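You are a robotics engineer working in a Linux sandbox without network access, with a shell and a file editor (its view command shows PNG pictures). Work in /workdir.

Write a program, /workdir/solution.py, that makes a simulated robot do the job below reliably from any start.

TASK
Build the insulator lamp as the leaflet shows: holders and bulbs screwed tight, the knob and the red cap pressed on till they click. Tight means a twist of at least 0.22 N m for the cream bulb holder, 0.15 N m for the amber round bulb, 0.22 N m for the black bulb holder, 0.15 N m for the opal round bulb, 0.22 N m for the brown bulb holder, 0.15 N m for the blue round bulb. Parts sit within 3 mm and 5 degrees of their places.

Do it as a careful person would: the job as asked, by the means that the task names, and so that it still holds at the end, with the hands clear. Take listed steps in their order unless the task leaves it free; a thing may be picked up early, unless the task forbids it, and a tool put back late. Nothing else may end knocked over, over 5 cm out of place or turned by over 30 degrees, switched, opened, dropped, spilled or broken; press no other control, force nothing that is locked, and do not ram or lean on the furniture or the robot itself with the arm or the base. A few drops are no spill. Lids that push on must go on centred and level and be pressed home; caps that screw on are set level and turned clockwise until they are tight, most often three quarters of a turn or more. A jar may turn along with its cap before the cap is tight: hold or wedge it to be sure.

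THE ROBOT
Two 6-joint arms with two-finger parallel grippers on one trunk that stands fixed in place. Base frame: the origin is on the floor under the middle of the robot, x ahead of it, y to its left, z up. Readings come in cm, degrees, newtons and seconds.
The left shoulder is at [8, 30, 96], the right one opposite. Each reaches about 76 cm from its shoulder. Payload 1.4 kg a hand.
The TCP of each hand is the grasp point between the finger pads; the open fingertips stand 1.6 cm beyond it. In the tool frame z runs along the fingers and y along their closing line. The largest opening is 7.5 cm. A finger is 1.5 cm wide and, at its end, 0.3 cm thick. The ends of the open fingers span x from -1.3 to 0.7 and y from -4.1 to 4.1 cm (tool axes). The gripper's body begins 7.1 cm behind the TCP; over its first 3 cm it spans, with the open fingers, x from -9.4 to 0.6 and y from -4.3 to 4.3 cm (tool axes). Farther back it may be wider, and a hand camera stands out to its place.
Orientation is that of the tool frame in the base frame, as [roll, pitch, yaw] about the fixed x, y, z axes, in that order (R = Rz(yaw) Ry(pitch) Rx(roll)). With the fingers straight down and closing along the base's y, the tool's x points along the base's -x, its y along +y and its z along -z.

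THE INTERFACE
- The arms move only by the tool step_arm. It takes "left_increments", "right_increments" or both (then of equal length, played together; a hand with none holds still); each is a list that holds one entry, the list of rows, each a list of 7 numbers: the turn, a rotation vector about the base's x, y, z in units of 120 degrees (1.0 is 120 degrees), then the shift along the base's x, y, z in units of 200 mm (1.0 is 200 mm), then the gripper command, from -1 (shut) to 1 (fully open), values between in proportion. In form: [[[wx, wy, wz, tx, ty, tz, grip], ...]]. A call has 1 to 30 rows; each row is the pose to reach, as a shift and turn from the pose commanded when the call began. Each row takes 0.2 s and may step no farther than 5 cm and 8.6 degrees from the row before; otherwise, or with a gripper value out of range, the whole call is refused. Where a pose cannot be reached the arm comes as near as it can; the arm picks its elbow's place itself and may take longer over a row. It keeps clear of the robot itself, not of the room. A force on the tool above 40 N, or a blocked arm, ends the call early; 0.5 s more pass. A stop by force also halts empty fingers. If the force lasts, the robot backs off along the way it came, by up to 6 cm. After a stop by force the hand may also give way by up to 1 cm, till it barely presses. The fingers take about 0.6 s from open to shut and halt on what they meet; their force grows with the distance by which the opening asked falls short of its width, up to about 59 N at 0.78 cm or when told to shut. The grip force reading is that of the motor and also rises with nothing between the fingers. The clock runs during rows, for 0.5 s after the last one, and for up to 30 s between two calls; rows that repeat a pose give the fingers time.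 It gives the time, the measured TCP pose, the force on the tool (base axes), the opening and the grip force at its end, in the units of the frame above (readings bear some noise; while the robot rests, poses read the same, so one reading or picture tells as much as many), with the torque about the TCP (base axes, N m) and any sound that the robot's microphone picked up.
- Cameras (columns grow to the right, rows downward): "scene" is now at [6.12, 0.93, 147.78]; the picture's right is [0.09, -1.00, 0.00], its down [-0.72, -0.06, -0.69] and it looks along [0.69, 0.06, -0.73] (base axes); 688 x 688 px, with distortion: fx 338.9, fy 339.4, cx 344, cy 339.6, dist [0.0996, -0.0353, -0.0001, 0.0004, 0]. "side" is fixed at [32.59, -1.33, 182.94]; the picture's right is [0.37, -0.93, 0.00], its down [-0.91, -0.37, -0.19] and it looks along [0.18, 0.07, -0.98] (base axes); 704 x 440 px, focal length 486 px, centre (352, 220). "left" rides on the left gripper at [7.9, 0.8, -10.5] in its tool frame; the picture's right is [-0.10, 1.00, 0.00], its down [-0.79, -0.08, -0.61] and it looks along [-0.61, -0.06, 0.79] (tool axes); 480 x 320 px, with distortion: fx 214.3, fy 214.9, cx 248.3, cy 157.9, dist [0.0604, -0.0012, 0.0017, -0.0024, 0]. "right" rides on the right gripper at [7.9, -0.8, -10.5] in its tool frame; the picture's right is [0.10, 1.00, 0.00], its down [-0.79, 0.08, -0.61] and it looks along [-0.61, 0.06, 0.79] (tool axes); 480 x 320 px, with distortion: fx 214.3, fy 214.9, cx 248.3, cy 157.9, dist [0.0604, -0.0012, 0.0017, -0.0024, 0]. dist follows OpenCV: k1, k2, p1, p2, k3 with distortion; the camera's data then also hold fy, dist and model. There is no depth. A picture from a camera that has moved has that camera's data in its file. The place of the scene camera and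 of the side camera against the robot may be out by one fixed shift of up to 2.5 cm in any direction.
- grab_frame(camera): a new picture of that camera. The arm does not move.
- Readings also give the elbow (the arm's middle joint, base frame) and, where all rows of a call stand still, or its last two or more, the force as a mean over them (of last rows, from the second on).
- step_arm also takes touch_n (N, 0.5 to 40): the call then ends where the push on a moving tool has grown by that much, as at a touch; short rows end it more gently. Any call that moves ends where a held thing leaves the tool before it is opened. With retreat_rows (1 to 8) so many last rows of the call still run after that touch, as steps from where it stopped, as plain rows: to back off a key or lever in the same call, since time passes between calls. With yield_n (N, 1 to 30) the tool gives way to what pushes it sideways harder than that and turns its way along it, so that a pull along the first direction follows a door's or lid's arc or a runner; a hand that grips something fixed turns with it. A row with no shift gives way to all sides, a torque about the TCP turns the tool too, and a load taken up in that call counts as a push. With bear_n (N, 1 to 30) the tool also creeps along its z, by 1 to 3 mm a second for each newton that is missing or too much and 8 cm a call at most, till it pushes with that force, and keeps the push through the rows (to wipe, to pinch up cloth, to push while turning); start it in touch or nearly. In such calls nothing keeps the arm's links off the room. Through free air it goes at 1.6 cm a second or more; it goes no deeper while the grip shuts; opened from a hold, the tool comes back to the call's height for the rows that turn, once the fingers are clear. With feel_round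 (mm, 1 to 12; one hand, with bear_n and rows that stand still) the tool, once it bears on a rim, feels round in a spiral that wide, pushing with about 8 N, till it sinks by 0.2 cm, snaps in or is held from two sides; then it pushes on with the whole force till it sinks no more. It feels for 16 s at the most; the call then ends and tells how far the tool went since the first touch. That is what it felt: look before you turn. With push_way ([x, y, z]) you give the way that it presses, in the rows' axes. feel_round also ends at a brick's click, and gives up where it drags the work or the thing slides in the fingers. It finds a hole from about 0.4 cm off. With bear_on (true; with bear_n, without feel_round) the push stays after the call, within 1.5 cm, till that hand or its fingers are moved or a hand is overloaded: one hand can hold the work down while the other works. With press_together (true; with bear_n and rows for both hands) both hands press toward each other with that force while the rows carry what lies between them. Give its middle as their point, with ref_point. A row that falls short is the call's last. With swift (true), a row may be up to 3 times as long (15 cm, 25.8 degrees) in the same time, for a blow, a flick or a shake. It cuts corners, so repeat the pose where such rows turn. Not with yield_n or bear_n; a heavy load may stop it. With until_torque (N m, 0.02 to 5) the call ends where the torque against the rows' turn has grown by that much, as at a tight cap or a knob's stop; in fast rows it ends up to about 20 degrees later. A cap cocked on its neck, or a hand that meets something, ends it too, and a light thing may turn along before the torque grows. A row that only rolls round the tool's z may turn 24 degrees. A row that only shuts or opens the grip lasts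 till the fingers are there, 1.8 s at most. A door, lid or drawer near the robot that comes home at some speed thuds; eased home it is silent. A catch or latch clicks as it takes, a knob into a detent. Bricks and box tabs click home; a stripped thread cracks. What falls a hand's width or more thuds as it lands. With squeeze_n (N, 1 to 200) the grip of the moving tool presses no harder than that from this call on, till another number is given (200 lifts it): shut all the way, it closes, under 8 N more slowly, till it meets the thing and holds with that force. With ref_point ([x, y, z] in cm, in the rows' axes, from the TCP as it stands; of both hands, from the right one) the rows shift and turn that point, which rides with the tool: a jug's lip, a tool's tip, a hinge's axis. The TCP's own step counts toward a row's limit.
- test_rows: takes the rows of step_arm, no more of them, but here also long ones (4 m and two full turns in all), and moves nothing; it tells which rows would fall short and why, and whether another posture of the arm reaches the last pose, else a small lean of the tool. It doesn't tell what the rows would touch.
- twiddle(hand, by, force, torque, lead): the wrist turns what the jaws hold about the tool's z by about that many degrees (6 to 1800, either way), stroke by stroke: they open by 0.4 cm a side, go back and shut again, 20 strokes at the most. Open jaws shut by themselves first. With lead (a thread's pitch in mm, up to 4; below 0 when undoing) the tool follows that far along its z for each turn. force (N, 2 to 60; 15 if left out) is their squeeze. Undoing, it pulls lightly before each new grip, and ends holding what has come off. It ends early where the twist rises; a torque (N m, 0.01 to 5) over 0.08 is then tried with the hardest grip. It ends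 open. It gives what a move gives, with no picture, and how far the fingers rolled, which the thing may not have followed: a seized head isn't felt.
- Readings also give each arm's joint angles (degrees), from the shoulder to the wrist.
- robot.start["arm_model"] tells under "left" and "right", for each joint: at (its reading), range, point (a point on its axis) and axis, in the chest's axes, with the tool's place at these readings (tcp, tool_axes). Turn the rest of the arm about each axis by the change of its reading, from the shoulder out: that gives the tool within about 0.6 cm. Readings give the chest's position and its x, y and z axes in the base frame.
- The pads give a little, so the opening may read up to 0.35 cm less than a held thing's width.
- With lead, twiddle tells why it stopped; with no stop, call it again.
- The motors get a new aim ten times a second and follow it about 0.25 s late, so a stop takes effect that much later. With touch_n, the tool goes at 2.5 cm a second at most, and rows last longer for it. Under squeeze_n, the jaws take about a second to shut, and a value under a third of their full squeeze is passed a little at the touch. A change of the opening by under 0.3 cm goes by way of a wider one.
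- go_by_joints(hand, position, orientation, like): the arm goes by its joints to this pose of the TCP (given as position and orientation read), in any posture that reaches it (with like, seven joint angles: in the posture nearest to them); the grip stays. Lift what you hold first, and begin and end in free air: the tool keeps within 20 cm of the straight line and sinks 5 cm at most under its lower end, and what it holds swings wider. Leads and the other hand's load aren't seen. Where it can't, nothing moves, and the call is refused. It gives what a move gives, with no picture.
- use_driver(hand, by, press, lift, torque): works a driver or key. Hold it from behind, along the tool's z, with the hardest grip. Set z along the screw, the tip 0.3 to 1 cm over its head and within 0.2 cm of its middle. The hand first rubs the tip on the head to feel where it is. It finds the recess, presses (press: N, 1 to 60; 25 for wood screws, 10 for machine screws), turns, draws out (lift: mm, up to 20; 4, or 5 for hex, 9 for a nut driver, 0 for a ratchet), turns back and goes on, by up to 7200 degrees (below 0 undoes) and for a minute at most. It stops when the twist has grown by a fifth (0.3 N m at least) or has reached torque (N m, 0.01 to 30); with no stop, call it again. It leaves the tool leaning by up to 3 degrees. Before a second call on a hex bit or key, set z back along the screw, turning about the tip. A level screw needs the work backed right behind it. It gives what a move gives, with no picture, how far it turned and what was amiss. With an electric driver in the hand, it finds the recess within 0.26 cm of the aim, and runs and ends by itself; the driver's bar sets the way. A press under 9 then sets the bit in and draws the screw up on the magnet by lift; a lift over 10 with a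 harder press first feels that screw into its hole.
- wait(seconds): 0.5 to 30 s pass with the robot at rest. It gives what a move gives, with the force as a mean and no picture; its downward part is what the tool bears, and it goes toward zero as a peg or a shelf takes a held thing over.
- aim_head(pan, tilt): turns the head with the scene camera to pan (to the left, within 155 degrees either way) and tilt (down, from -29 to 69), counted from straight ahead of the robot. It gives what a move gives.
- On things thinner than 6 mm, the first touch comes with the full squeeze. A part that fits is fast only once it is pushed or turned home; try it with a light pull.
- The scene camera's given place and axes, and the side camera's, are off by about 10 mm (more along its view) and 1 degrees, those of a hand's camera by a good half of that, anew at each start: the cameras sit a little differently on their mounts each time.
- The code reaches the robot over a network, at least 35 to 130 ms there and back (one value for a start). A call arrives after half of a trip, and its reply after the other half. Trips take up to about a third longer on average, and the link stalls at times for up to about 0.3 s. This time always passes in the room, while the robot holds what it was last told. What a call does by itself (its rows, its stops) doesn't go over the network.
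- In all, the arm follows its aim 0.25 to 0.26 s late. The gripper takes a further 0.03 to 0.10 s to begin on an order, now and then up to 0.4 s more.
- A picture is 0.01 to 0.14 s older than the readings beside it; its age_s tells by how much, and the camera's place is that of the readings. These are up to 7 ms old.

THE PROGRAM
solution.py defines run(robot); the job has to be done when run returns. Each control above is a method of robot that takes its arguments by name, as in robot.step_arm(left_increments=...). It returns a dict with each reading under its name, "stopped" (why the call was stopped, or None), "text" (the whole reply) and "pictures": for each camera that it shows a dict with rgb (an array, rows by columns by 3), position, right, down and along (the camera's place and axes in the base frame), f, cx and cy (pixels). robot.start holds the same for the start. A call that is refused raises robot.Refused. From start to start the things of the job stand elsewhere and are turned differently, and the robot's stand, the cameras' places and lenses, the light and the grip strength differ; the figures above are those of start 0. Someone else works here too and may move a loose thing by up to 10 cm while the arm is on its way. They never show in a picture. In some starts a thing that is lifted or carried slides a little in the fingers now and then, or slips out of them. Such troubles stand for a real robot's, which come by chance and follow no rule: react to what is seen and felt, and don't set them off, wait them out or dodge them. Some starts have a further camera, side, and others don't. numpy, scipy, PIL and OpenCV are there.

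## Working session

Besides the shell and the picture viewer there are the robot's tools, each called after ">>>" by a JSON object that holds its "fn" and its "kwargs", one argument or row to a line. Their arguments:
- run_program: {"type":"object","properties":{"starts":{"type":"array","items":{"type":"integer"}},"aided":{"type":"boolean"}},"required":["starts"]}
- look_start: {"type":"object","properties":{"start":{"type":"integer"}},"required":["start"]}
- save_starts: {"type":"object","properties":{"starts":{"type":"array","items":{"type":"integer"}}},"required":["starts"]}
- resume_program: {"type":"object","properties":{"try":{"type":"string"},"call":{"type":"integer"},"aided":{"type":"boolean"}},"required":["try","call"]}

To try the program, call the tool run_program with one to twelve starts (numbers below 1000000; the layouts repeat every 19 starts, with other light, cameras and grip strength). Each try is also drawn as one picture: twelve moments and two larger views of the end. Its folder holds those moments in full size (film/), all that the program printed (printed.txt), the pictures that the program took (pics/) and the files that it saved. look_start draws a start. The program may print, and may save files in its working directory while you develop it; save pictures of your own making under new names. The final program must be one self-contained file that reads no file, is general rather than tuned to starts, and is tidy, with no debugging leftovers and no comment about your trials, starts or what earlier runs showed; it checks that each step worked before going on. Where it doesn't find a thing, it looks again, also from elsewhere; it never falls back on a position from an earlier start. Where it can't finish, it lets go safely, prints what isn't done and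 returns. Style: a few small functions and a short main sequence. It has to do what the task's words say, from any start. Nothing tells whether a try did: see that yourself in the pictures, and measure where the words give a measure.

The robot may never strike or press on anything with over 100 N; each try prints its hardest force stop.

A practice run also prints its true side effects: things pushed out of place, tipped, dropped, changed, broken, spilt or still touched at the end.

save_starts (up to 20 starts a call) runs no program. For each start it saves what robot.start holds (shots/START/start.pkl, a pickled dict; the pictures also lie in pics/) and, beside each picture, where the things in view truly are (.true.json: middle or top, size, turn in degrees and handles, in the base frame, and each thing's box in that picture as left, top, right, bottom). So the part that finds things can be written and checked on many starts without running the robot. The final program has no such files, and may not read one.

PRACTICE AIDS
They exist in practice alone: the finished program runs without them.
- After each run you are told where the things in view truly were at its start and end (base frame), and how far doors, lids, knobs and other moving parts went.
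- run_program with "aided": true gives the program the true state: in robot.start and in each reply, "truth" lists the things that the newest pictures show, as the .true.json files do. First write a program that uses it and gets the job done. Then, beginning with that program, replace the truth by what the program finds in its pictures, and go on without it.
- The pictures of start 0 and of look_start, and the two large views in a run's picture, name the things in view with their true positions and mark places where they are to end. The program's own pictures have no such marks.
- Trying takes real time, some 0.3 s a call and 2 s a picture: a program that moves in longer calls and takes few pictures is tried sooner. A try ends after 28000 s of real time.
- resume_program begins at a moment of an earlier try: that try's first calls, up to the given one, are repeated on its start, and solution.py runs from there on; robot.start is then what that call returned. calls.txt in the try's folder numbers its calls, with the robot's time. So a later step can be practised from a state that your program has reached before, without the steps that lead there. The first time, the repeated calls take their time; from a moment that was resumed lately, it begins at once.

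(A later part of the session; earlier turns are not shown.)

```bash
cd /workdir && cat src/a_geom.py src/b_world.py
```

```text
"""Build the insulator lamp. Lengths are in cm, angles in degrees, poses are 4 x 4 matrices."""
import copy
import re
from collections import namedtuple

import cv2
import numpy as np
from numpy.linalg import inv, norm, solve
from scipy.optimize import linear_sum_assignment
from scipy.spatial import ConvexHull
from scipy.spatial.transform import Rotation

X, Y, Z = np.eye(3)
TABLE = 74.0
DEG = np.pi / 180

# The leaflet in its order: each part, its peg, and the height of its foot above the base when it is home.
Step = namedtuple("Step", "name peg seat")
STEPS = [Step(*step) for step in (
    ("red cap", "switch", 0.05), ("black knob", "dimmer", 0.15),
    ("brass cup", "short rod", 0), ("brass cup", "long rod", 0), ("brass cup", "third rod", 0),
    ("brown insulator", "short rod", 1.2), ("white insulator", "long rod", 1.2), ("copper sleeve", "third rod", 1.2),
    ("steel collar", "long rod", 4.8), ("white insulator", "third rod", 4.0),
    ("green insulator", "long rod", 6.2),
    ("cream holder", "short rod", 4.8), ("black holder", "long rod", 9.8), ("brown holder", "third rod", 7.6),
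    ("amber bulb", "short rod", 7.0), ("opal bulb", "long rod", 12.0), ("blue bulb", "third rod", 9.8))]


class Trouble(Exception):
    """Something did not go as it should."""


def kind_of(name):
    return name.split()[-1]


# ---------------------------------------------------------------- poses

def pose(shift=(0, 0, 0), turn=(0, 0, 0)):
    """The pose with this position and rotation vector."""
    T = np.eye(4)
    T[:3, :3] = cv2.Rodrigues(np.asarray(turn, float) * DEG)[0]
    T[:3, 3] = shift
    return T


def rotvec(T):
    return Rotation.from_matrix(T[:3, :3]).as_rotvec(degrees=True)


def apply(T, points):
    return points @ T[:3, :3].T + T[:3, 3]


def unit(v):
    return v / (norm(v, axis=-1, keepdims=True) + 1e-12)


def adjoint(T):
    """Carries a small motion (shift, turn) from the frame T into the frame that T is given in."""
    A = np.zeros((6, 6))
    A[:3, :3] = A[3:, 3:] = T[:3, :3]
    A[:3, 3:] = np.cross(T[:3, 3], T[:3, :3].T).T * DEG
    return A


def between(A, B, share):
    """The pose that share of the way from A to B."""
    return pose(A[:3, 3] + (B - A)[:3, 3] * share, rotvec(B @ inv(A)) * share) @ pose(-A[:3, 3]) @ A


def raised(T, height):
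    return pose(Z * height) @ T


def turned(T, point, turn):
    """T turned about a point."""
    return pose(point, turn) @ pose(-point) @ T


def aim(point, yaw, tilt):
    """The tool at a point with its closing line level, its fingers tilted from straight down toward yaw."""
    return pose(point, Z * yaw) @ pose(turn=Y * (180 - tilt))


# ---------------------------------------------------------------- arm kinematics

SIDE = {"left": 1, "right": -1}
UPPER_ARM, FOREARM, WRIST = 26.4, 25.22, 7.4
LINKS = [((0, 0, 0), Z), ((2, 0, 0), Y), ((0, 0, UPPER_ARM), Y),
         ((0, 0, FOREARM), Y), ((0, 0, WRIST), X), ((0, 0, 0), Z)]
TOOL = np.array([4.4, 0, 16.63])
LOWEST = np.array([-100, -80, 6, -73, -87, -117])
HIGHEST = np.array([100, 116, 158, 101, 87, 117])


def shoulder(side):
    return np.array([6, 30 * SIDE[side], 96.0])


def chain(side, joints):
    """The frames of the six joints, then that of the tool."""
    frames = [pose(shoulder(side))]
    for (shift, axis), angle in zip(LINKS, joints):
        frames.append(frames[-1] @ pose(shift, axis * angle))
    return frames[1:] + [frames[-1] @ pose(TOOL)]


def joints_for(side, T):
    """Joint angles for tool poses. Beyond the arm's reach the elbow's angle is negative."""
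    R = T[..., :3, :3]
    x, y, z = np.moveaxis(T[..., :3, 3] - R @ TOOL - shoulder(side), -1, 0)
    heading = np.arctan2(y, x)
    c, s = np.cos(heading)[..., None], np.sin(heading)[..., None]
    ahead, across = c * R[..., 0, :] + s * R[..., 1, :], c * R[..., 1, :] - s * R[..., 0, :]
    pitch = np.arctan2(ahead[..., 2], R[..., 2, 2]) % (2 * np.pi)
    r, z = np.hypot(x, y) - 2 - WRIST * np.sin(pitch), z - WRIST * np.cos(pitch)
    cosine = (r * r + z * z - UPPER_ARM ** 2 - FOREARM ** 2) / (2 * UPPER_ARM * FOREARM)
    elbow = np.arccos(np.clip(cosine, -1, 1))
    upper = np.arctan2(r, z) - np.arctan2(FOREARM * np.sin(elbow), UPPER_ARM + FOREARM * np.cos(elbow))
    return np.stack([heading, upper, elbow - np.maximum(cosine - 1, 0), pitch - upper - elbow,
                     -np.arcsin(np.clip(across[..., 2], -1, 1)), np.arctan2(across[..., 0], across[..., 1])], -1) / DEG


# ---------------------------------------------------------------- shapes

class Round:
    """A turned solid. Its profile of (radius, height) runs from the foot over the outside to the top."""
    SPOKES = np.array([(np.cos(a), np.sin(a), 0) for a in np.arange(48) * np.pi / 24])

    def __init__(self, profile, at=(0, 0, 0)):
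        corners = np.array(profile, float)
        self.profile = np.vstack([np.linspace(a, b, int(abs(b[1] - a[1]) / 0.3) + 1, endpoint=False)
                                  for a, b in zip(corners, corners[1:])] + [corners[-1]])
        self.normals = unit(np.diff(self.profile, axis=0))[:, ::-1] * [1, -1]
        self.sharp = (self.normals[1:] * self.normals[:-1]).sum(1) < 0.5
        self.outside = corners[:corners[:, 1].argmax() + 1].T
        self.radius, self.height = corners.max(0)
        self.at = np.array(at, float)
        self.centre, self.extent = self.at + Z * self.height / 2, np.hypot(self.radius, self.height / 2)

    def distance(self, points):
        x, y, z = np.moveaxis(points - self.at, -1, 0)
        return np.maximum(np.hypot(x, y) - np.interp(z, *self.outside[::-1]), np.maximum(-z, z - self.height))

    def edges(self, eye):
        """Short pieces (middles, spans) of the outline and the creases that face the eye."""
        eye = eye - self.at
        (r, z), (nr, nz) = self.profile.T, self.normals.T
        level = nr * r[1:] + nz * (z[1:] - eye[2])
        facing = np.outer(nr, self.SPOKES @ eye) > level[:, None]
        k, j = np.nonzero((facing[1:] != facing[:-1]) | (self.sharp[:, None] & facing[1:]))
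        rings = self.SPOKES[j] * r[k + 1, None]
        middles, spans = [rings + np.outer(z[k + 1], Z)], [np.cross(Z, rings) * np.pi / 24]
        cosine = level / (nr * np.hypot(*eye[:2]) + 1e-9)
        k = np.nonzero(abs(cosine) < 1)[0]
        for sign in (1, -1):
            a = np.arctan2(eye[1], eye[0]) + sign * np.arccos(cosine[k])
            low, high = (np.c_[r[i] * np.cos(a), r[i] * np.sin(a), z[i]] for i in (k, k + 1))
            middles.append((low + high) / 2)
            spans.append(high - low)
        return np.vstack(middles) + self.at, np.vstack(spans)


class Block:
    """A convex solid, of which only the given lines show as edges."""

    def __init__(self, corners, lines):
        corners = np.array(corners, float)
        self.planes = np.unique(ConvexHull(corners).equations.round(4), axis=0)
        self.centre, self.half = (corners.max(0) + corners.min(0)) / 2, np.ptp(corners, axis=0) / 2
        self.extent = norm(corners - self.centre, axis=1).max()
        cuts = [np.linspace(corners[a], corners[b], int(norm(corners[a] - corners[b]) / 0.4) + 2) for a, b in lines]
        self.pieces = np.vstack([(c[1:] + c[:-1]) / 2 for c in cuts]), np.vstack([np.diff(c, axis=0) for c in cuts])

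    def distance(self, points):
        return (points @ self.planes[:, :3].T + self.planes[:, 3]).max(-1)

    def edges(self, eye):
        return self.pieces


def box(x, y, bottom, top):
    corners = [(a * x, b * y, z) for z in (top, bottom) for a, b in ((1, 1), (1, -1), (-1, -1), (-1, 1))]
    return Block(corners, [(i, (i + 1) % 4) for i in range(4)] + [(i, i + 4) for i in range(4)])


FINGER_CORNERS = np.array([(-4.18, 0, -4), (-0.75, 0, 1.25), (0.61, 0, 1.32), (0.61, 0.25, 1.32), (0.7, 0.7, -1.46),
                           (0.69, 1.58, -3.5), (0.7, 2.6, -6.4), (0.7, 0, -7), (-0.75, 0.25, 1.25), (-6, 0, -7), (-5, 1.5, -7)])


def finger(sign):
    return Block(FINGER_CORNERS * [1, sign, 1], [(i, i + 1) for i in range(5)])


def arc(r, z, wide, high, start, end):
    return [(r + wide * np.cos(a), z + high * np.sin(a)) for a in np.arange(start, end + 1, 15) * DEG]


def bored(outside, bore):
    height = outside[-1][1]
    return Round([(bore, 0)] + outside + [(bore, height), (bore, height - 0.1)])


SHAPES = {
    "cup": bored([(2.26, 0), (2.26, 0.95), (0.8, 1.2)], 0.52),
    "insulator": bored(arc(1.67, 0.7, 0.52, 0.7, -90, 75) + [(1.6, 1.8)] + arc(1.68, 2.9, 0.52, 0.69, -75, 90), 0.57),
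    "sleeve": bored([(1.08, 0.03), (1.08, 2.77)], 0.63),
    "collar": bored([(1.28, 0.03), (1.28, 1.37)], 0.62),
    "holder": Round([(0.5, 0), (1.23, 0), (1.88, 1.33), (1.89, 5), (1.57, 5), (1.57, 4.9)]),
    "bulb": Round([(0, 0), (0.35, 0), (1.05, 0.5), (1.27, 0.8), (1.27, 2.55), (1.55, 3.45)] + arc(0, 5.35, 2.24, 2.24, -30, 90)),
    "knob": Round([(0, 0), (1.32, 0), (1.32, 1.52), (1.02, 1.82), (0, 1.82)]),
    "cap": Round([(0, 0), (0.9, 0), (0.9, 1.25), (0.7, 1.5), (0, 1.5)]),
}
BASE_TOP = 4.2
PEGS = {name: Round([(r, 0), (r, h - 0.2), (r - 0.15, h), (0, h)], (x, y, BASE_TOP)) for name, (x, y, r, h) in {
    "short rod": (1.46, 10.24, 0.48, 5.8), "long rod": (1.46, 0, 0.48, 10.8), "third rod": (1.46, -10.24, 0.48, 8.6),
    "switch": (-3.77, 5.22, 0.5, 1.15), "dimmer": (-3.77, -5.22, 0.3, 1.3)}.items()}
WASHERS = [Round([(r, 0), (r, 0.2), (0.3, 0.2)], PEGS[name].at) for name, r in (("switch", 1.1), ("dimmer", 0.8))]
SLAB = box(5.93, 15.44, 0.9, BASE_TOP - 0.03)
BASE = [SLAB, *PEGS.values(), *WASHERS]
HOLES = [Round([(1.6, 3), (1.42, 3), (1.42, 2.9)], (0, y, 0)) for y in (-7, 0, 7)]
RACK = [box(2.9, 10.5, 0, 3), *HOLES]


def resting(kind, lean, yaw=0):
    """The pose of a part that touches the ground, with its middle over the origin and its axis leaning toward yaw."""
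    shape, T = SHAPES[kind], pose(turn=Y * lean)
    lowest = (shape.profile @ [-abs(T[2, 0]), T[2, 2]]).min()
    return pose(turn=Z * yaw) @ pose([-T[0, 2] * shape.height / 2, 0, -lowest]) @ T


def lying(kind, step):
    """The poses of a part on its side, every step degrees round."""
    return [resting(kind, 78 if kind == "bulb" else 90, yaw) for yaw in range(0, 360, step)]


# ---------------------------------------------------------------- where everything is

def spread(*sigma):
    return np.diag(np.square(sigma, dtype=float))


def sliding(T, shift, turn):
    """The covariance of a thing at T that may have slid and turned on the table."""
    along = adjoint(inv(T) @ pose(T[:3, 3]))
    return along @ spread(shift, shift, 0, 0, 0, turn) @ along.T


class Belief:
    """A Kalman filter over the small errors of all frames: arms, cameras, the base and the parts."""

    def __init__(self):
        self.cov = np.zeros((0, 0))
        self.frames = []

    def add(self, frame, sigma):
        n = len(self.cov)
        self.cov = np.pad(self.cov, (0, len(sigma)))
        self.frames.append(frame)
        slots = np.arange(n, n + len(sigma))
        self.loosen(slots, spread(*sigma))
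        return slots

    def loosen(self, slots, noise):
        self.cov[np.ix_(slots, slots)] += noise

    def save(self):
        return self.cov.copy(), [copy.copy(frame) for frame in self.frames]

    def restore(self, saved):
        self.cov = saved[0].copy()
        for frame, old in zip(self.frames, saved[1]):
            vars(frame).update(vars(old))

    def tie(self, slots, rows, noise):
        """These errors become the given combinations of the present ones, plus noise."""
        self.cov[slots] = rows @ self.cov
        self.cov[:, slots] = self.cov @ rows.T
        self.loosen(slots, noise)

    def update(self, H, information, pull):
        gain = self.cov @ H.T @ inv(np.eye(len(H)) + information @ H @ self.cov @ H.T)
        step = gain @ pull
        self.cov -= gain @ information @ (H @ self.cov)
        self.cov = (self.cov + self.cov.T) / 2
        for frame in self.frames:
            frame.correct(step[frame.slots])


class Frame:
    """Something with an uncertain pose on its parent, or in the room if it has none."""

    def __init__(self, belief, origin, sigma=(0,) * 6, parent=None, solids=()):
        self.belief, self.origin, self.parent, self.solids = belief, origin, parent, solids
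        self.slots = belief.add(self, sigma)

    def pose(self):
        return self.parent.pose() @ self.origin if self.parent else self.origin

    def jacobian(self):
        J = self.parent.jacobian() if self.parent else np.zeros((6, len(self.belief.cov)))
        J[:, self.slots] += adjoint(self.pose())
        return J

    def against(self, other):
        """How the errors move this frame against another one, in its own axes."""
        return adjoint(inv(self.pose())) @ (self.jacobian() - (other.jacobian() if other else 0))

    def correct(self, step):
        self.origin = self.origin @ pose(step[:3], step[3:])

    def loosen(self, noise):
        self.belief.loosen(self.slots, noise)

    def attach(self, parent, origin, noise, keep=(0,) * 6):
        """Moves to a new parent; of its errors, those marked in keep go along."""
        rows = adjoint(inv(origin) @ (inv(parent.pose()) if parent else np.eye(4)) @ self.pose()) @ self.against(parent)
        self.belief.tie(self.slots, rows * np.array(keep)[:, None], noise)
        self.parent, self.origin = parent, origin


class Thing(Frame):
    """The base, the rack or a part. Until it is seen it is kept out of the way, on the floor."""

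    def __init__(self, belief, name, solids):
        super().__init__(belief, pose(), solids=solids)
        self.name, self.kind, self.shape = name, kind_of(name), solids[0]
        self.seen, self.lost, self.step = False, False, None

    def foot(self):
        return self.pose()[:3, 3]

    def stands(self):
        return self.pose()[2, 2] > 0.9

    def lose(self):
        self.seen, self.lost, self.step = False, True, None
        if self.parent:
            self.attach(None, pose(), spread(*[0] * 6))


class Camera(Frame):
    table_colour = np.float32([172, 142, 110])


class Wrist:
    """The true tool frame of an arm: its read joints plus their offsets, sag and play, and a shift."""
    PLAY = np.array([0.08, 0.08, 0.08, 0.15, 0.15, 0.15])

    def __init__(self, belief, side, read):
        self.belief, self.side = belief, side
        self.errors = np.r_[np.zeros(6), 0, 0.014, 0.017, 0.028, 0.028, 0.028, np.zeros(9)]
        sigma = np.r_[0.7, 0.7, 0.7, 3, 3, 3, 0, 0.006, 0.008, 0.015, 0.015, 0.015, self.PLAY, 0, 0, 0]
        self.slots = belief.add(self, sigma)
        home = aim(shoulder(side) + [24, 0, 1], 0, 0)
        self.joints = joints_for(side, home)
        self.read(home)
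        self.correct(np.r_[np.zeros(18), home[:3, 3] - self.pose()[:3, 3]])
        belief.tie(self.slots[18:], -(adjoint(pose(-home[:3, 3])) @ self.jacobian())[:3], spread(0.4, 0.4, 0.4))
        self.read(read)

    @staticmethod
    def levers(joints):
        """The lever of the hand's weight about each joint."""
        _, upper, elbow, wrist, side, _ = np.moveaxis(joints * DEG, -1, 0)
        pitch = upper + elbow + wrist
        hand = (WRIST + 8 * np.cos(side)) * np.sin(pitch) + np.cos(pitch)
        forearm = hand + FOREARM * np.sin(upper + elbow)
        return np.stack([0 * hand, forearm + UPPER_ARM * np.sin(upper), forearm, hand, -8 * np.sin(side) * -np.cos(pitch), 0 * hand], -1)

    def read(self, read):
        """Takes a new reading; the play of each joint that has moved is known less well."""
        joints = joints_for(self.side, read)
        travel = abs(joints - self.joints)
        self.joints, self.reading = joints, read
        kept = np.exp(-travel / 2)
        play = self.slots[12:18]
        self.belief.tie(play, np.eye(len(self.belief.cov))[play] * kept[:, None], np.diag(self.PLAY ** 2 * (1 - kept ** 2)))
        self.belief.loosen(self.slots[:6], np.diag(0.004 ** 2 * travel))
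        self.correct(np.r_[np.zeros(12), self.errors[12:18] * (kept - 1), np.zeros(3)])

    def correct(self, step):
        self.errors = self.errors + step
        self.frames = self.frames_for(self.joints)

    def frames_for(self, joints):
        true = joints + self.errors[:6] + self.errors[6:12] * self.levers(joints) + self.errors[12:18]
        return pose(self.errors[18:]) @ np.array(chain(self.side, true))

    def pose(self):
        return self.frames[-1]

    def jacobian(self):
        axes = np.array([F[:3, :3] @ axis for F, (_, axis) in zip(self.frames, LINKS)])
        turns = np.c_[np.cross(self.frames[:6, :3, 3], axes) * DEG, axes].T
        J = np.zeros((6, len(self.belief.cov)))
        J[:, self.slots] = np.c_[turns, turns * self.levers(self.joints), turns, np.eye(6, 3)]
        return J

    def joints_for(self, T):
        """What the joints read when the tool truly is at T."""
        joints = joints_for(self.side, pose(-self.errors[18:]) @ T) - self.errors[:6] - self.errors[12:18]
        return joints - self.errors[6:12] * self.levers(joints)


# ---------------------------------------------------------------- pictures

Fit = namedtuple("Fit", "move information pull quality share length pixels")
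MARGIN = 45


def camera_pose(picture):
    axes = np.transpose([picture["right"], picture["down"], picture["along"]])
    return pose(picture["position"], Rotation.from_matrix(axes).as_rotvec(degrees=True))


def padded(image):
    return cv2.copyMakeBorder(image, *[MARGIN] * 4, cv2.BORDER_CONSTANT)


def windows(image, pixels, reach):
    """The squares of a padded image round these pixels."""
    return [image[v - reach:v + reach + 1, u - reach:u + reach + 1] for u, v in np.rint(pixels).astype(int) + MARGIN]


class View:
    """A picture, the frame of the camera that took it and the things that may show in it."""

    def __init__(self, picture, camera, things, last_row=None):
        self.camera, self.things, self.fits = camera, things, {}
        self.focal = np.array([picture["f"], picture.get("fy", picture["f"])])
        self.middle = np.array([picture["cx"], picture["cy"]])
        self.dist = picture.get("dist", np.zeros(5))
        self.rgb = cv2.GaussianBlur(picture["rgb"].astype(np.float32), (0, 0), 0.6)
        self.size = np.array([self.rgb.shape[1], last_row or self.rgb.shape[0]])
        self.shade = cv2.GaussianBlur(self.rgb.mean(2), (0, 0), 2) + 30
        grey = self.rgb.mean(2, keepdims=True)
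        self.vivid = grey + 2.5 * (self.rgb - grey)
        gx, gy = (cv2.Sobel(self.vivid, -1, *d) / (8 * self.shade[..., None]) for d in ((1, 0), (0, 1)))
        xx, yy, xy = (cv2.GaussianBlur((a * b).sum(2), (0, 0), 0.8) for a, b in ((gx, gx), (gy, gy), (gx, gy)))
        self.slopes = padded(np.dstack([xx - yy, 2 * xy, xx + yy]) / (xx + yy + 0.05 ** 2)[..., None])

    def project(self, points):
        """The pixels of points given in the camera's frame."""
        xy = points[..., :2] / np.maximum(points[..., 2:], 0.5)
        r2 = np.minimum((xy * xy).sum(-1, keepdims=True), 2.5)
        k1, k2, p1, p2 = self.dist[:4]
        gain = 1 + k1 * r2 + k2 * r2 * r2 + 2 * (xy @ [p2, p1])[..., None]
        return (xy * gain + r2 * [p2, p1]) * self.focal + self.middle

    def within(self, points, border=4):
        pixels = self.project(points)
        return (points[..., 2] > 3) & (pixels > border).all(-1) & (pixels < self.size - border - 1).all(-1)

    def sample(self, image, points):
        """The values of an image at a grid of points of the room."""
        return cv2.remap(image, np.float32(self.project(apply(inv(self.camera.pose()), points))), None, cv2.INTER_LINEAR)

    def points_at(self, pixels, height):
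        """The points of the room at this height that show at these pixels."""
        rays = np.c_[(pixels - self.middle) / self.focal, np.ones(len(pixels))]
        for _ in range(4):
            rays[:, :2] += 0.85 * (pixels - self.project(rays)) / self.focal
        T = self.camera.pose()
        rays = rays @ T[:3, :3].T
        return T[:3, 3] + rays * (height - T[2, 3]) / np.minimum(rays[:, 2:], -1e-3)

    def covered(self, points):
        return np.any([self.hidden(points, thing, thing.pose(), 0.4) for thing in self.things] + [np.zeros(len(points))], axis=0)

    def balance(self, spots):
        """Gives each pixel its redness, blueness and brightness against the table, which is bare at these spots."""
        spots = spots[self.within(apply(inv(self.camera.pose()), spots))]
        spots = spots[::len(spots) // 150 + 1]
        spots = spots[~self.covered(spots)]
        if len(spots) > 12:
            self.camera.table_colour = np.median(self.sample(self.rgb, spots[None])[0], axis=0)
        red, green, blue = cv2.split(np.log((self.rgb + 12) / (self.camera.table_colour + 12)))
        self.tint = np.dstack([red - green, blue - green, (red + green + blue) / 3])

    def hidden(self, points, thing, T, margin):
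        """Which of these points of the room a thing hides that stands at T."""
        starts = apply(inv(T), points)
        rays = apply(inv(T), self.camera.pose()[:3, 3]) - starts
        rays, lengths = unit(rays), norm(rays, axis=1)
        hidden = np.zeros(len(points), bool)
        for solid in thing.solids:
            along = ((solid.centre - starts) * rays).sum(1)
            near = (norm(starts + rays * along[:, None] - solid.centre, axis=1) < solid.extent) & ~hidden
            if near.any():
                steps = along[near, None] + np.arange(-solid.extent, solid.extent, 0.3)
                inside = solid.distance(starts[near, None] + rays[near, None] * steps[..., None]) < margin
                hidden[near] = (inside & (steps > 0.25) & (steps < lengths[near, None])).any(1)
        return hidden

    def edges(self, thing, T):
        """The edge pieces that a thing standing at T would show if nothing else were there, in its own frame."""
        eye = apply(inv(T), self.camera.pose()[:3, 3])
        middles, spans = (np.vstack(each) for each in zip(*[solid.edges(eye) for solid in thing.solids]))
        shown = ~self.hidden(apply(T, middles), thing, T, -0.03)
        return middles[shown], spans[shown]

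    def outline(self, thing, T):
        """Those of its edge pieces that do show, and their share."""
        middles, spans = self.edges(thing, T)
        shown = self.within(apply(inv(self.camera.pose()) @ T, middles))
        for other in self.things:
            if other is not thing and shown.any():
                shown[shown] = ~self.hidden(apply(T, middles[shown]), other, other.pose(), 0.1)
        return middles[shown], spans[shown], shown.mean()

    def trace(self, seen_from, middles, spans):
        """Pixels, normals and lengths of edge pieces."""
        pixels = self.project(apply(seen_from, middles))
        tangents = self.project(apply(seen_from, middles + spans)) - pixels
        return pixels, unit(tangents)[:, ::-1] * [1, -1], norm(tangents, axis=1)

    def motion(self, seen_from, points):
        """How the pixels of a thing's points move with a small motion of the thing."""
        moves = [np.tile(axis, (len(points), 1)) for axis in (X, Y, Z)] + [np.cross(axis, points) * DEG for axis in (X, Y, Z)]
        pixels = self.project(apply(seen_from, points))
        return np.moveaxis(self.project(apply(seen_from, points + np.array(moves) * 0.01)) - pixels, 0, -1) * 100

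    def overlap(self, pixels, normals, lengths, reach):
        """How well an outline lies on the picture's edges, for every shift within reach."""
        a, b = normals.T
        wanted = np.float32(np.c_[a * a - b * b, 2 * a * b, np.full(len(a), 0.2)] * (lengths / lengths.sum())[:, None])
        return sum(window @ w for window, w in zip(windows(self.slopes, pixels, reach), wanted))

    def best_shift(self, pixels, normals, lengths, cov):
        """The shift in the picture, plausible under cov, that lays an outline best on the edges."""
        reach = int(min(3.5 * np.sqrt(np.linalg.eigvalsh(cov)[1]) + 1, MARGIN))
        shifts = np.dstack(np.meshgrid(*[np.arange(-reach, reach + 1)] * 2))
        score = self.overlap(pixels, normals, lengths, reach) - 0.015 * (shifts @ inv(cov) * shifts).sum(2)
        return shifts.reshape(-1, 2)[score.argmax()]

    def edge_offsets(self, pixels, normals, reach):
        """How far along its normal each piece's edge lies, and how clear that edge is."""
        steps = np.arange(-reach - 1.5, reach + 1.6, 0.5)
        spots = (pixels[:, None, None] + normals[:, None, None] * steps[:, None, None]
                 + (normals[:, ::-1] * [1, -1])[:, None, None] * np.array([-1, 0, 1])[:, None]).astype(np.float32)
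        strip = cv2.remap(self.vivid, spots.reshape(len(pixels), -1, 2), None, cv2.INTER_CUBIC, borderMode=cv2.BORDER_REPLICATE)
        strip = strip.reshape(len(pixels), -1, 3, 3).mean(2)
        u, v = np.clip(pixels, 0, self.size - 1).astype(int).T
        rise = norm(strip[:, 4:] - strip[:, :-4], axis=2) / self.shade[v, u, None]
        before, here, after = rise[:, :-2], rise[:, 1:-1], rise[:, 2:]
        merit = ((here >= before) & (here > after)) * here / (here + 0.25) * np.exp(-1.4 * (steps[3:-3] / reach) ** 2)
        at = np.arange(len(pixels)), merit.argmax(1)
        fine = 0.25 * (before[at] - after[at]) / np.minimum(before[at] - 2 * here[at] + after[at], -1e-6)
        return steps[3:-3][at[1]] + np.clip(fine, -0.5, 0.5), (merit[at] > 0) * np.clip((here[at] - 0.06) / 0.18, 0, 1)

    def fit(self, thing, T, cov):
        """Fits a thing, expected at T with this covariance, to the edges of the picture."""
        middles, spans, share = self.outline(thing, T)
        if len(middles) < (12 if share > 0.12 else 30):
            return None
        seen_from = inv(self.camera.pose()) @ T
        G = self.motion(seen_from, middles.mean(0)[None])[0]
        spread = G @ cov @ G.T + np.eye(2)
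        move = cov @ G.T @ solve(spread, self.best_shift(*self.trace(seen_from, middles, spans), spread))
        for reach in (4, 3, 2, 2):
            moved = seen_from @ pose(move[:3], move[3:])
            pixels, normals, lengths = self.trace(moved, middles, spans)
            offsets, clear = self.edge_offsets(pixels, normals, reach)
            rows = np.einsum("ni,nij->nj", normals, self.motion(moved, middles))
            misses = offsets + rows @ move
            for _ in range(3):
                weights = clear * lengths / max(4, lengths.sum() / 40) / (0.3 + (4 / reach * (misses - rows @ move)) ** 2 / 4)
                information, pull = (rows.T * weights) @ rows, (rows.T * weights) @ misses
                move = cov @ solve(np.eye(6) + information @ cov, pull)
        quality = np.average(clear * np.exp(-(misses - rows @ move) ** 2), weights=lengths)
        return Fit(move, information, pull, quality, share, lengths.sum(), pixels)

    def absorb(self, thing, fit):
        """Corrects the belief by a fit, which is trusted least for the distance of a small thing."""
        sight = apply(inv(thing.pose()), self.camera.pose()[:3, 3])
        bias = spread(*[0.0018 * norm(sight)] * 3, 0.1, 0.1, 0.1)
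        bias[:3, :3] += np.outer(sight, sight) * (0.02 / thing.solids[0].extent) ** 2
        damping = inv(np.eye(6) + fit.information @ bias)
        thing.belief.update(thing.against(self.camera), damping @ fit.information, damping @ fit.pull)

    def track(self, thing, least=0.45):
        """Fits a thing where it is expected, and corrects the belief by it if it is there."""
        H = thing.against(self.camera)
        fit = self.fit(thing, thing.pose(), H @ thing.belief.cov @ H.T)
        if fit and fit.quality > least:
            self.absorb(thing, fit)
        return fit

    def enter(self, thing, T):
        """Takes a thing into the belief that this picture shows on the table at T."""
        thing.attach(None, T, sliding(T, 5, 10))
        thing.seen, thing.step = True, None
        if thing not in self.things:
            self.things.append(thing)
        fit = self.fit(thing, T, sliding(T, 0.2, 1))
        if fit:
            self.absorb(thing, fit)

    def track_all(self, things):
        """Tracks many things, keeps the corrections that most of them agree on, and tells how well they agree."""
        belief = self.camera.belief
        back = inv(self.camera.pose())
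        things = sorted(things, key=lambda thing: norm(apply(back @ thing.pose(), thing.shape.centre) - 20 * Z))
        saved, best = belief.save(), (-1, None, {})
        for attempt in range(4):
            fits = {thing: self.track(thing) for thing in things}
            things = [thing for thing in things if fits[thing]]
            agreement = np.mean([fits[thing].quality for thing in things]) if things else 1
            if agreement > best[0] + 0.02:
                best = agreement, belief.save(), fits
            if agreement > 0.62 or attempt + 1 >= len(things):
                break
            belief.restore(saved)
            things = things[1:] + things[:1]
        belief.restore(best[1] if best[0] > 0.4 else saved)
        self.fits = {thing: fit for thing, fit in best[2].items() if fit}
        return best[0]
```

```bash
cd /workdir && cat src/c_find.py src/d_arm.py
```

```text
# ---------------------------------------------------------------- finding things

# Redness, blueness and brightness against the table, then how widely each of them varies.
COLOURS = {
    "red cap": (0.55, 0.08, -0.3, 0.25, 0.12, 0.45),
    "black knob": (-0.12, 0.22, -0.55, 0.07, 0.09, 0.4),
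    "brass cup": (-0.02, -0.27, 0.2, 0.11, 0.22, 0.45),
    "brown insulator": (0.06, 0.15, -0.3, 0.11, 0.11, 0.5),
    "white insulator": (-0.15, 0.21, 0.45, 0.07, 0.08, 0.35),
    "green insulator": (-0.41, 0.07, -0.12, 0.15, 0.1, 0.5),
    "copper sleeve": (0.34, -0.19, -0.47, 0.14, 0.15, 0.4),
    "steel collar": (-0.12, 0.17, 0.2, 0.06, 0.08, 0.4),
    "cream holder": (-0.08, 0.01, 0.0, 0.06, 0.09, 0.4),
    "black holder": (-0.03, 0.07, -1.1, 0.09, 0.13, 0.35),
    "brown holder": (0.28, -0.15, -0.72, 0.09, 0.11, 0.35),
    "amber bulb": (0.26, -0.52, -0.22, 0.09, 0.22, 0.25),
    "opal bulb": (-0.13, 0.22, 0.38, 0.06, 0.07, 0.25),
    "blue bulb": (-0.5, 0.55, -0.12, 0.15, 0.13, 0.3),
}
CELLS = np.dstack([*np.mgrid[12:94, -66:67], np.full((82, 133), TABLE)])
Sighting = namedtuple("Sighting", "name worth pose pixel radius")


def likeness(name, tint):
    mean, sigma = np.reshape(np.float32(COLOURS[name]), (2, 3))
    return np.exp(-np.square((tint - mean) / sigma).sum(-1) / 6)


def interior(pixels):
    """Some pixels within an outline."""
    centre = (pixels.max(0) + pixels.min(0) + 2 * pixels.mean(0)) / 4
    some = pixels[::len(pixels) // 24 + 1]
    return centre + (some - centre) * np.resize([0.8, 0.65, 0.45], len(some))[:, None]


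def merit(view, name, fit):
    """How well a fit shows the part of this name, by its edges and its colour."""
    u, v = np.clip(interior(fit.pixels), 0, view.size - 1).astype(int).T
    return fit.quality * np.sqrt(likeness(name, np.median(view.tint[v, u], axis=0)))


def shows(view, part):
    fit = view.fits.get(part)
    return bool(fit) and fit.quality > 0.32 and merit(view, part.name, fit) > 0.16


def lacks(view, part):
    """Whether a picture should show a part and does not."""
    return part in view.fits and view.fits[part].share > 0.6 and not shows(view, part)


class Bench:
    """The table in cells of 1 cm: where its top is, where that is bare, and how far off what stands at its back is."""

    def __init__(self, view):
        redness, blueness, brightness = cv2.split(view.sample(view.tint, CELLS))
        wooden = (abs(redness) < 0.1) & (abs(blueness) < 0.12)
        covered = view.covered(CELLS.reshape(-1, 3)).reshape(wooden.shape)
        foreign = cv2.blur(np.float32(~wooden & ~covered), (7, 7)) > 0.55
        begun = np.maximum.accumulate(cv2.erode(np.uint8(~foreign), np.ones((7, 1)), anchor=(0, 0)) > 0)
        beyond = cv2.morphologyEx(np.uint8(np.maximum.accumulate(foreign & begun)), cv2.MORPH_OPEN, np.ones((1, 11))) > 0
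        self.top = np.pad((begun & ~beyond)[3:-3, 3:-3], 3)
        self.bare = self.top & (wooden & (brightness > -0.7) | covered)
        self.to_back = self.distance_to(beyond) - self.distance_to(~beyond) - 1
        self.off_top = self.distance_to(self.top)

    @staticmethod
    def distance_to(mask):
        return cv2.distanceTransform(np.uint8(~mask), cv2.DIST_L2, 5)

    @staticmethod
    def at(grid, points):
        i, j = np.clip(np.rint(points - CELLS[0, 0])[..., :2], 0, np.array(grid.shape) - 1).astype(int).T
        return grid[i, j]


def placements(view, image, pattern, height):
    """Poses on the table, in two different places, at which a pattern of x and y best matches an image at this height."""
    grid = cv2.resize(CELLS, None, fx=2, fy=2) + Z * height
    plan, (x, y) = view.sample(image, grid), np.mgrid[-40:41, -40:41] / 2
    scores, points, poses = [], grid.reshape(-1, 3), []
    for yaw in np.arange(0, 180, 4) * DEG:
        values = pattern(np.cos(yaw) * x + np.sin(yaw) * y, np.cos(yaw) * y - np.sin(yaw) * x)
        kernel = np.nan_to_num(values - np.nanmean(values))
        scores.append(cv2.filter2D(plan, -1, np.float32(kernel / abs(kernel).sum()), borderType=cv2.BORDER_REPLICATE).ravel())
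    scores = np.array(scores)
    for _ in range(2):
        best = np.argsort(-scores.max(1))[:3]
        places = points[scores[best].argmax(1)]
        poses += [pose([*place[:2], TABLE], Z * 4 * k) for k, place in zip(best, places)]
        scores[:, norm(points - places[0], axis=1) < 8] = -1
    return poses


def best_fit(view, thing, poses, cov):
    """The quality and pose of the best fit of a thing near one of these poses."""
    fits = [(view.fit(thing, T, cov), T) for T in poses]
    return max([(fit.quality, T @ pose(fit.move[:3], fit.move[3:])) for fit, T in fits if fit] + [(0, None)], key=lambda each: each[0])


def find_base(view):
    def pattern(x, y):
        outside = np.maximum(abs(x) - 6.3, abs(y) - 15.5)
        return np.where(outside < 2, outside < 0, np.nan)

    return [T @ pose(turn=Z * turn) for T in placements(view, np.clip(view.tint[..., 0], 0, 0.08), pattern, 3) for turn in (0, 180)]


def find_rack(view):
    def pattern(x, y):
        to_hole = np.hypot(x, np.minimum(abs(y), abs(abs(y) - 7)))
        return np.where((abs(x) < 2.6) & (abs(y) < 10), to_hole < 1.3, np.nan)

    return placements(view, np.clip(-view.tint[..., 2], 0.2, 0.9), pattern, 3)


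def scan(view, part, stance, allowed, most=6):
    """Searches a picture, tile by tile, for the likeliest poses of a part that rests as stance gives."""
    centre, colour, reach = apply(stance, part.shape.centre), likeness(part.name, view.tint), 12
    tiles = np.mgrid[reach:view.size[0]:2 * reach, reach:view.size[1]:2 * reach].reshape(2, -1).T
    promising = cv2.dilate(cv2.blur(colour, (5, 5)), np.ones((3 * reach, 3 * reach)))[tiles[:, 1], tiles[:, 0]] > 0.35
    colour, back, found = padded(colour), inv(view.camera.pose()), []
    for tile, point in zip(tiles[promising], view.points_at(tiles[promising], TABLE + centre[2])):
        if not allowed(point, 6):
            continue
        T = pose(point - centre) @ stance
        middles, spans = view.edges(part, T)
        shown = np.nonzero(view.within(apply(back @ T, middles), -20))[0]
        if len(shown) > 0.5 * len(middles):
            shown = shown[::len(shown) // 60 + 1]
            pixels, normals, lengths = view.trace(back @ T, middles[shown], spans[shown])
            score = view.overlap(pixels, normals, lengths, reach) + 0.7 * np.mean(windows(colour, interior(pixels), reach), axis=0)
            shift = np.array(np.unravel_index(score.argmax(), score.shape))[::-1] - reach
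            point = view.points_at((tile + shift)[None], TABLE + centre[2])[0]
            if allowed(point, 0):
                found.append((score.max(), *point))
    points = []
    for _, *point in sorted(found, reverse=True):
        if len(points) < most and all(norm(other - point) > 1 for other in points):
            points.append(np.array(point))
    return [pose(point - centre) @ stance for point in points]


def stances(part):
    """The ways in which a part may rest; one that was lost may have tumbled."""
    upside_down = [resting(part.kind, 180)] * (part.kind in ("cap", "knob", "cup", "holder"))
    return [pose()] + (lying(part.kind, 30) + upside_down) * part.lost


def sightings(view, part, allowed):
    """Where a picture may show a part."""
    for T in [T for stance in stances(part) for T in scan(view, part, stance, allowed)]:
        fit = view.fit(part, T, sliding(T, 0.35, 12))
        if fit and fit.share > 0.5:
            worth = merit(view, part.name, fit) * min(1, 0.5 + 0.6 * fit.share) * (1 if T[2, 2] > 0.9 else 0.9)
            yield Sighting(part.name, worth, T @ pose(fit.move[:3], fit.move[3:]), fit.pixels.mean(0), np.ptp(fit.pixels, axis=0).min() / 2)


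def assign(view, parts, found):
    """Shares out the sightings among the missing parts, so that no blob of the picture counts twice."""
    blobs = []
    for sighting in sorted(found, key=lambda each: -each.worth * each.radius):
        near = [blob for blob in blobs if norm(blob[0].pixel - sighting.pixel) < max(blob[0].radius, sighting.radius)]
        near[0].append(sighting) if near else blobs.append([sighting])
    best = [[max([each for each in blob if each.name == part.name], key=lambda each: each.worth, default=None)
             for blob in blobs] for part in parts]
    gains = np.array([[(each.worth - 0.25) * part.shape.extent if each else 0 for each in row] for part, row in zip(parts, best)])
    for i, j in zip(*linear_sum_assignment(gains, maximize=True)):
        if best[i][j]:
            view.enter(parts[i], best[i][j].pose)


# ---------------------------------------------------------------- arms

SQUEEZE = 48
STIFFNESS = np.array([80, 80, 80, 40, 10, 10]) * DEG


class Arm:
    """One arm with its gripper and camera. Poses given to it are true poses of the tool."""

    def __init__(self, cell, side):
        self.cell, self.side = cell, side
        self.wrist = Wrist(cell.belief, side, self.read_pose())
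        self.mount = inv(self.read_pose()) @ camera_pose(cell.reply["pictures"][side])
        self.camera = Camera(cell.belief, self.mount, [0.5] * 6, self.wrist)
        self.fingers = [Frame(cell.belief, pose(), parent=self.wrist, solids=[finger(sign)]) for sign in (1, -1)]
        self.opening, self.held, self.strain, self.shunned = 7.5, None, np.zeros(6), []
        self.refresh()

    def reading(self, name):
        return np.array(self.cell.reply[f"{self.side}_{name}"])

    def read_pose(self):
        return pose(self.reading("position"), Rotation.from_euler("xyz", self.reading("orientation") * DEG).as_rotvec() / DEG)

    def refresh(self):
        self.wrist.read(self.read_pose())
        for frame, sign in zip(self.fingers, (1, -1)):
            frame.origin = pose(Y * sign * self.reading("width") / 2)

    def pose(self):
        return self.wrist.pose()

    def way_to(self, read):
        """The turn and shift from the present reading to another."""
        now = self.wrist.reading
        return np.r_[rotvec(read @ inv(now)), (read - now)[:3, 3]]

    def send(self, reads, firm=False, **options):
        """Steps through poses as the arm reads them; tells whether it stopped at a torque that was asked for.

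        What the tool has fallen short since the strain was last cleared is made up, unless the poses are firm.
        """
        for first in range(0, len(reads), 30):
            ways = [self.way_to(T) - firm * self.strain for T in reads[first:first + 30]]
            rows = [[*(way / np.repeat([120, 20], 3)).tolist(), self.opening / 3.75 - 1] for way in ways]
            stopped = self.cell.call("step_arm", **{f"{self.side}_increments": [rows]}, **options)
            self.strain = np.zeros(6) if stopped else (not firm) * self.strain + self.way_to(reads[first + len(ways) - 1])
            if self.held and self.reading("width") < self.held.shape.radius:
                part, self.held = self.held, None
                part.lose()
                raise Trouble(f"the {part.name} slipped out of the fingers")
            if stopped and "torque grew" not in stopped:
                raise Trouble(stopped)
            if stopped:
                return True
        return False

    def run(self, path, step=3.5, ease=0, **options):
        """Runs through a path of joint readings, at most step cm a row, and takes ease more rows to come to rest."""
        path = np.vstack([self.wrist.joints] + list(path))
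        fine = np.vstack([np.linspace(a, b, int(abs(b - a).max() / 2) + 1, endpoint=False) for a, b in zip(path, path[1:])] + [path[-1]])
        tools = [chain(self.side, joints)[-1] for joints in fine]
        cost = np.cumsum([0] + [max(norm((B - A)[:3, 3]) / step, norm(rotvec(B @ inv(A))) / min(7, 4 * step)) + 1e-6
                                for A, B in zip(tools, tools[1:])])
        marks = np.r_[np.linspace(0, cost[-1], int(cost[-1]) + 2)[1:], [cost[-1]] * ease]
        if ease:
            marks = np.convolve(marks, np.ones(ease) / ease)[:len(marks)]
        rows = np.transpose([np.interp(marks, cost, angles) for angles in fine.T])
        return self.send([chain(self.side, joints)[-1] for joints in rows], **options)

    def follow(self, *poses, step=2):
        """Moves on straight lines through these poses."""
        poses = [self.pose(), *poses]
        fine = [between(A, B, share) for A, B in zip(poses, poses[1:])
                for share in np.linspace(0, 1, int(norm((B - A)[:3, 3]) / 1.5) + 2)[1:]]
        self.run([self.wrist.joints_for(T) for T in fine], step, ease=1)

    def settle(self, target, within, tries=2):
        """Takes up what the soft joints have left of a move."""
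        for _ in range(tries):
            if norm((target - self.pose())[:3, 3]) > within:
                self.follow(target)

    def give(self, force, point):
        """How far the joints must be sent beyond their place for a point on the tool to push with this force."""
        frames = self.wrist.frames
        return np.array([np.cross(point - F[:3, 3], force) @ F[:3, :3] @ axis / 100 for F, (_, axis) in zip(frames, LINKS)]) / STIFFNESS

    def relax(self, keep=0.0):
        """Takes the command back to where the tool is, so that it stops pushing."""
        now, (turn, shift) = self.wrist.reading, self.strain.reshape(2, 3)
        shares = np.linspace(1, keep, int(norm(self.strain) / 1.5) + 2)[1:]
        self.send([pose(shift * share) @ turned(now, now[:3, 3], turn * share) for share in shares], firm=True)
        self.strain[:] = 0

    def jaws(self, opening):
        self.opening = float(np.clip(opening, 0, 7.5))
        self.send([self.wrist.reading], squeeze_n=SQUEEZE)
        return self.reading("width")

    def look(self):
        """Takes a picture once the arm is at rest, and corrects the belief by the fingers and by all that stands still."""
        cell = self.cell
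        for patience in (3, 2, 1, 0):
            saved, before = cell.belief.save(), self.pose()
            picture = cell.robot.grab_frame(camera=self.side)["pictures"][self.side]
            self.wrist.read(camera_pose(picture) @ inv(self.mount))
            if patience and norm((self.pose() - before)[:3, 3]) > 0.13:
                log('  moving', (self.pose() - before)[:3, 3]) #D
                continue
            view = View(picture, self.camera, cell.things() + self.fingers, last_row=250)
            if not self.held:
                for frame in self.fingers:
                    view.track(frame, least=0.7)
            agreement = view.track_all([thing for thing in cell.things() if thing is not self.held])
            if agreement > 0.52 or patience < 2:
                break
            log('  unclear %.2f #%d' % (agreement, cell.robot.n), len(view.fits)) #D
            cell.belief.restore(saved)
            cell.call("wait", seconds=0.6)
        view.balance(CELLS[cell.bench.bare])
        return view
```

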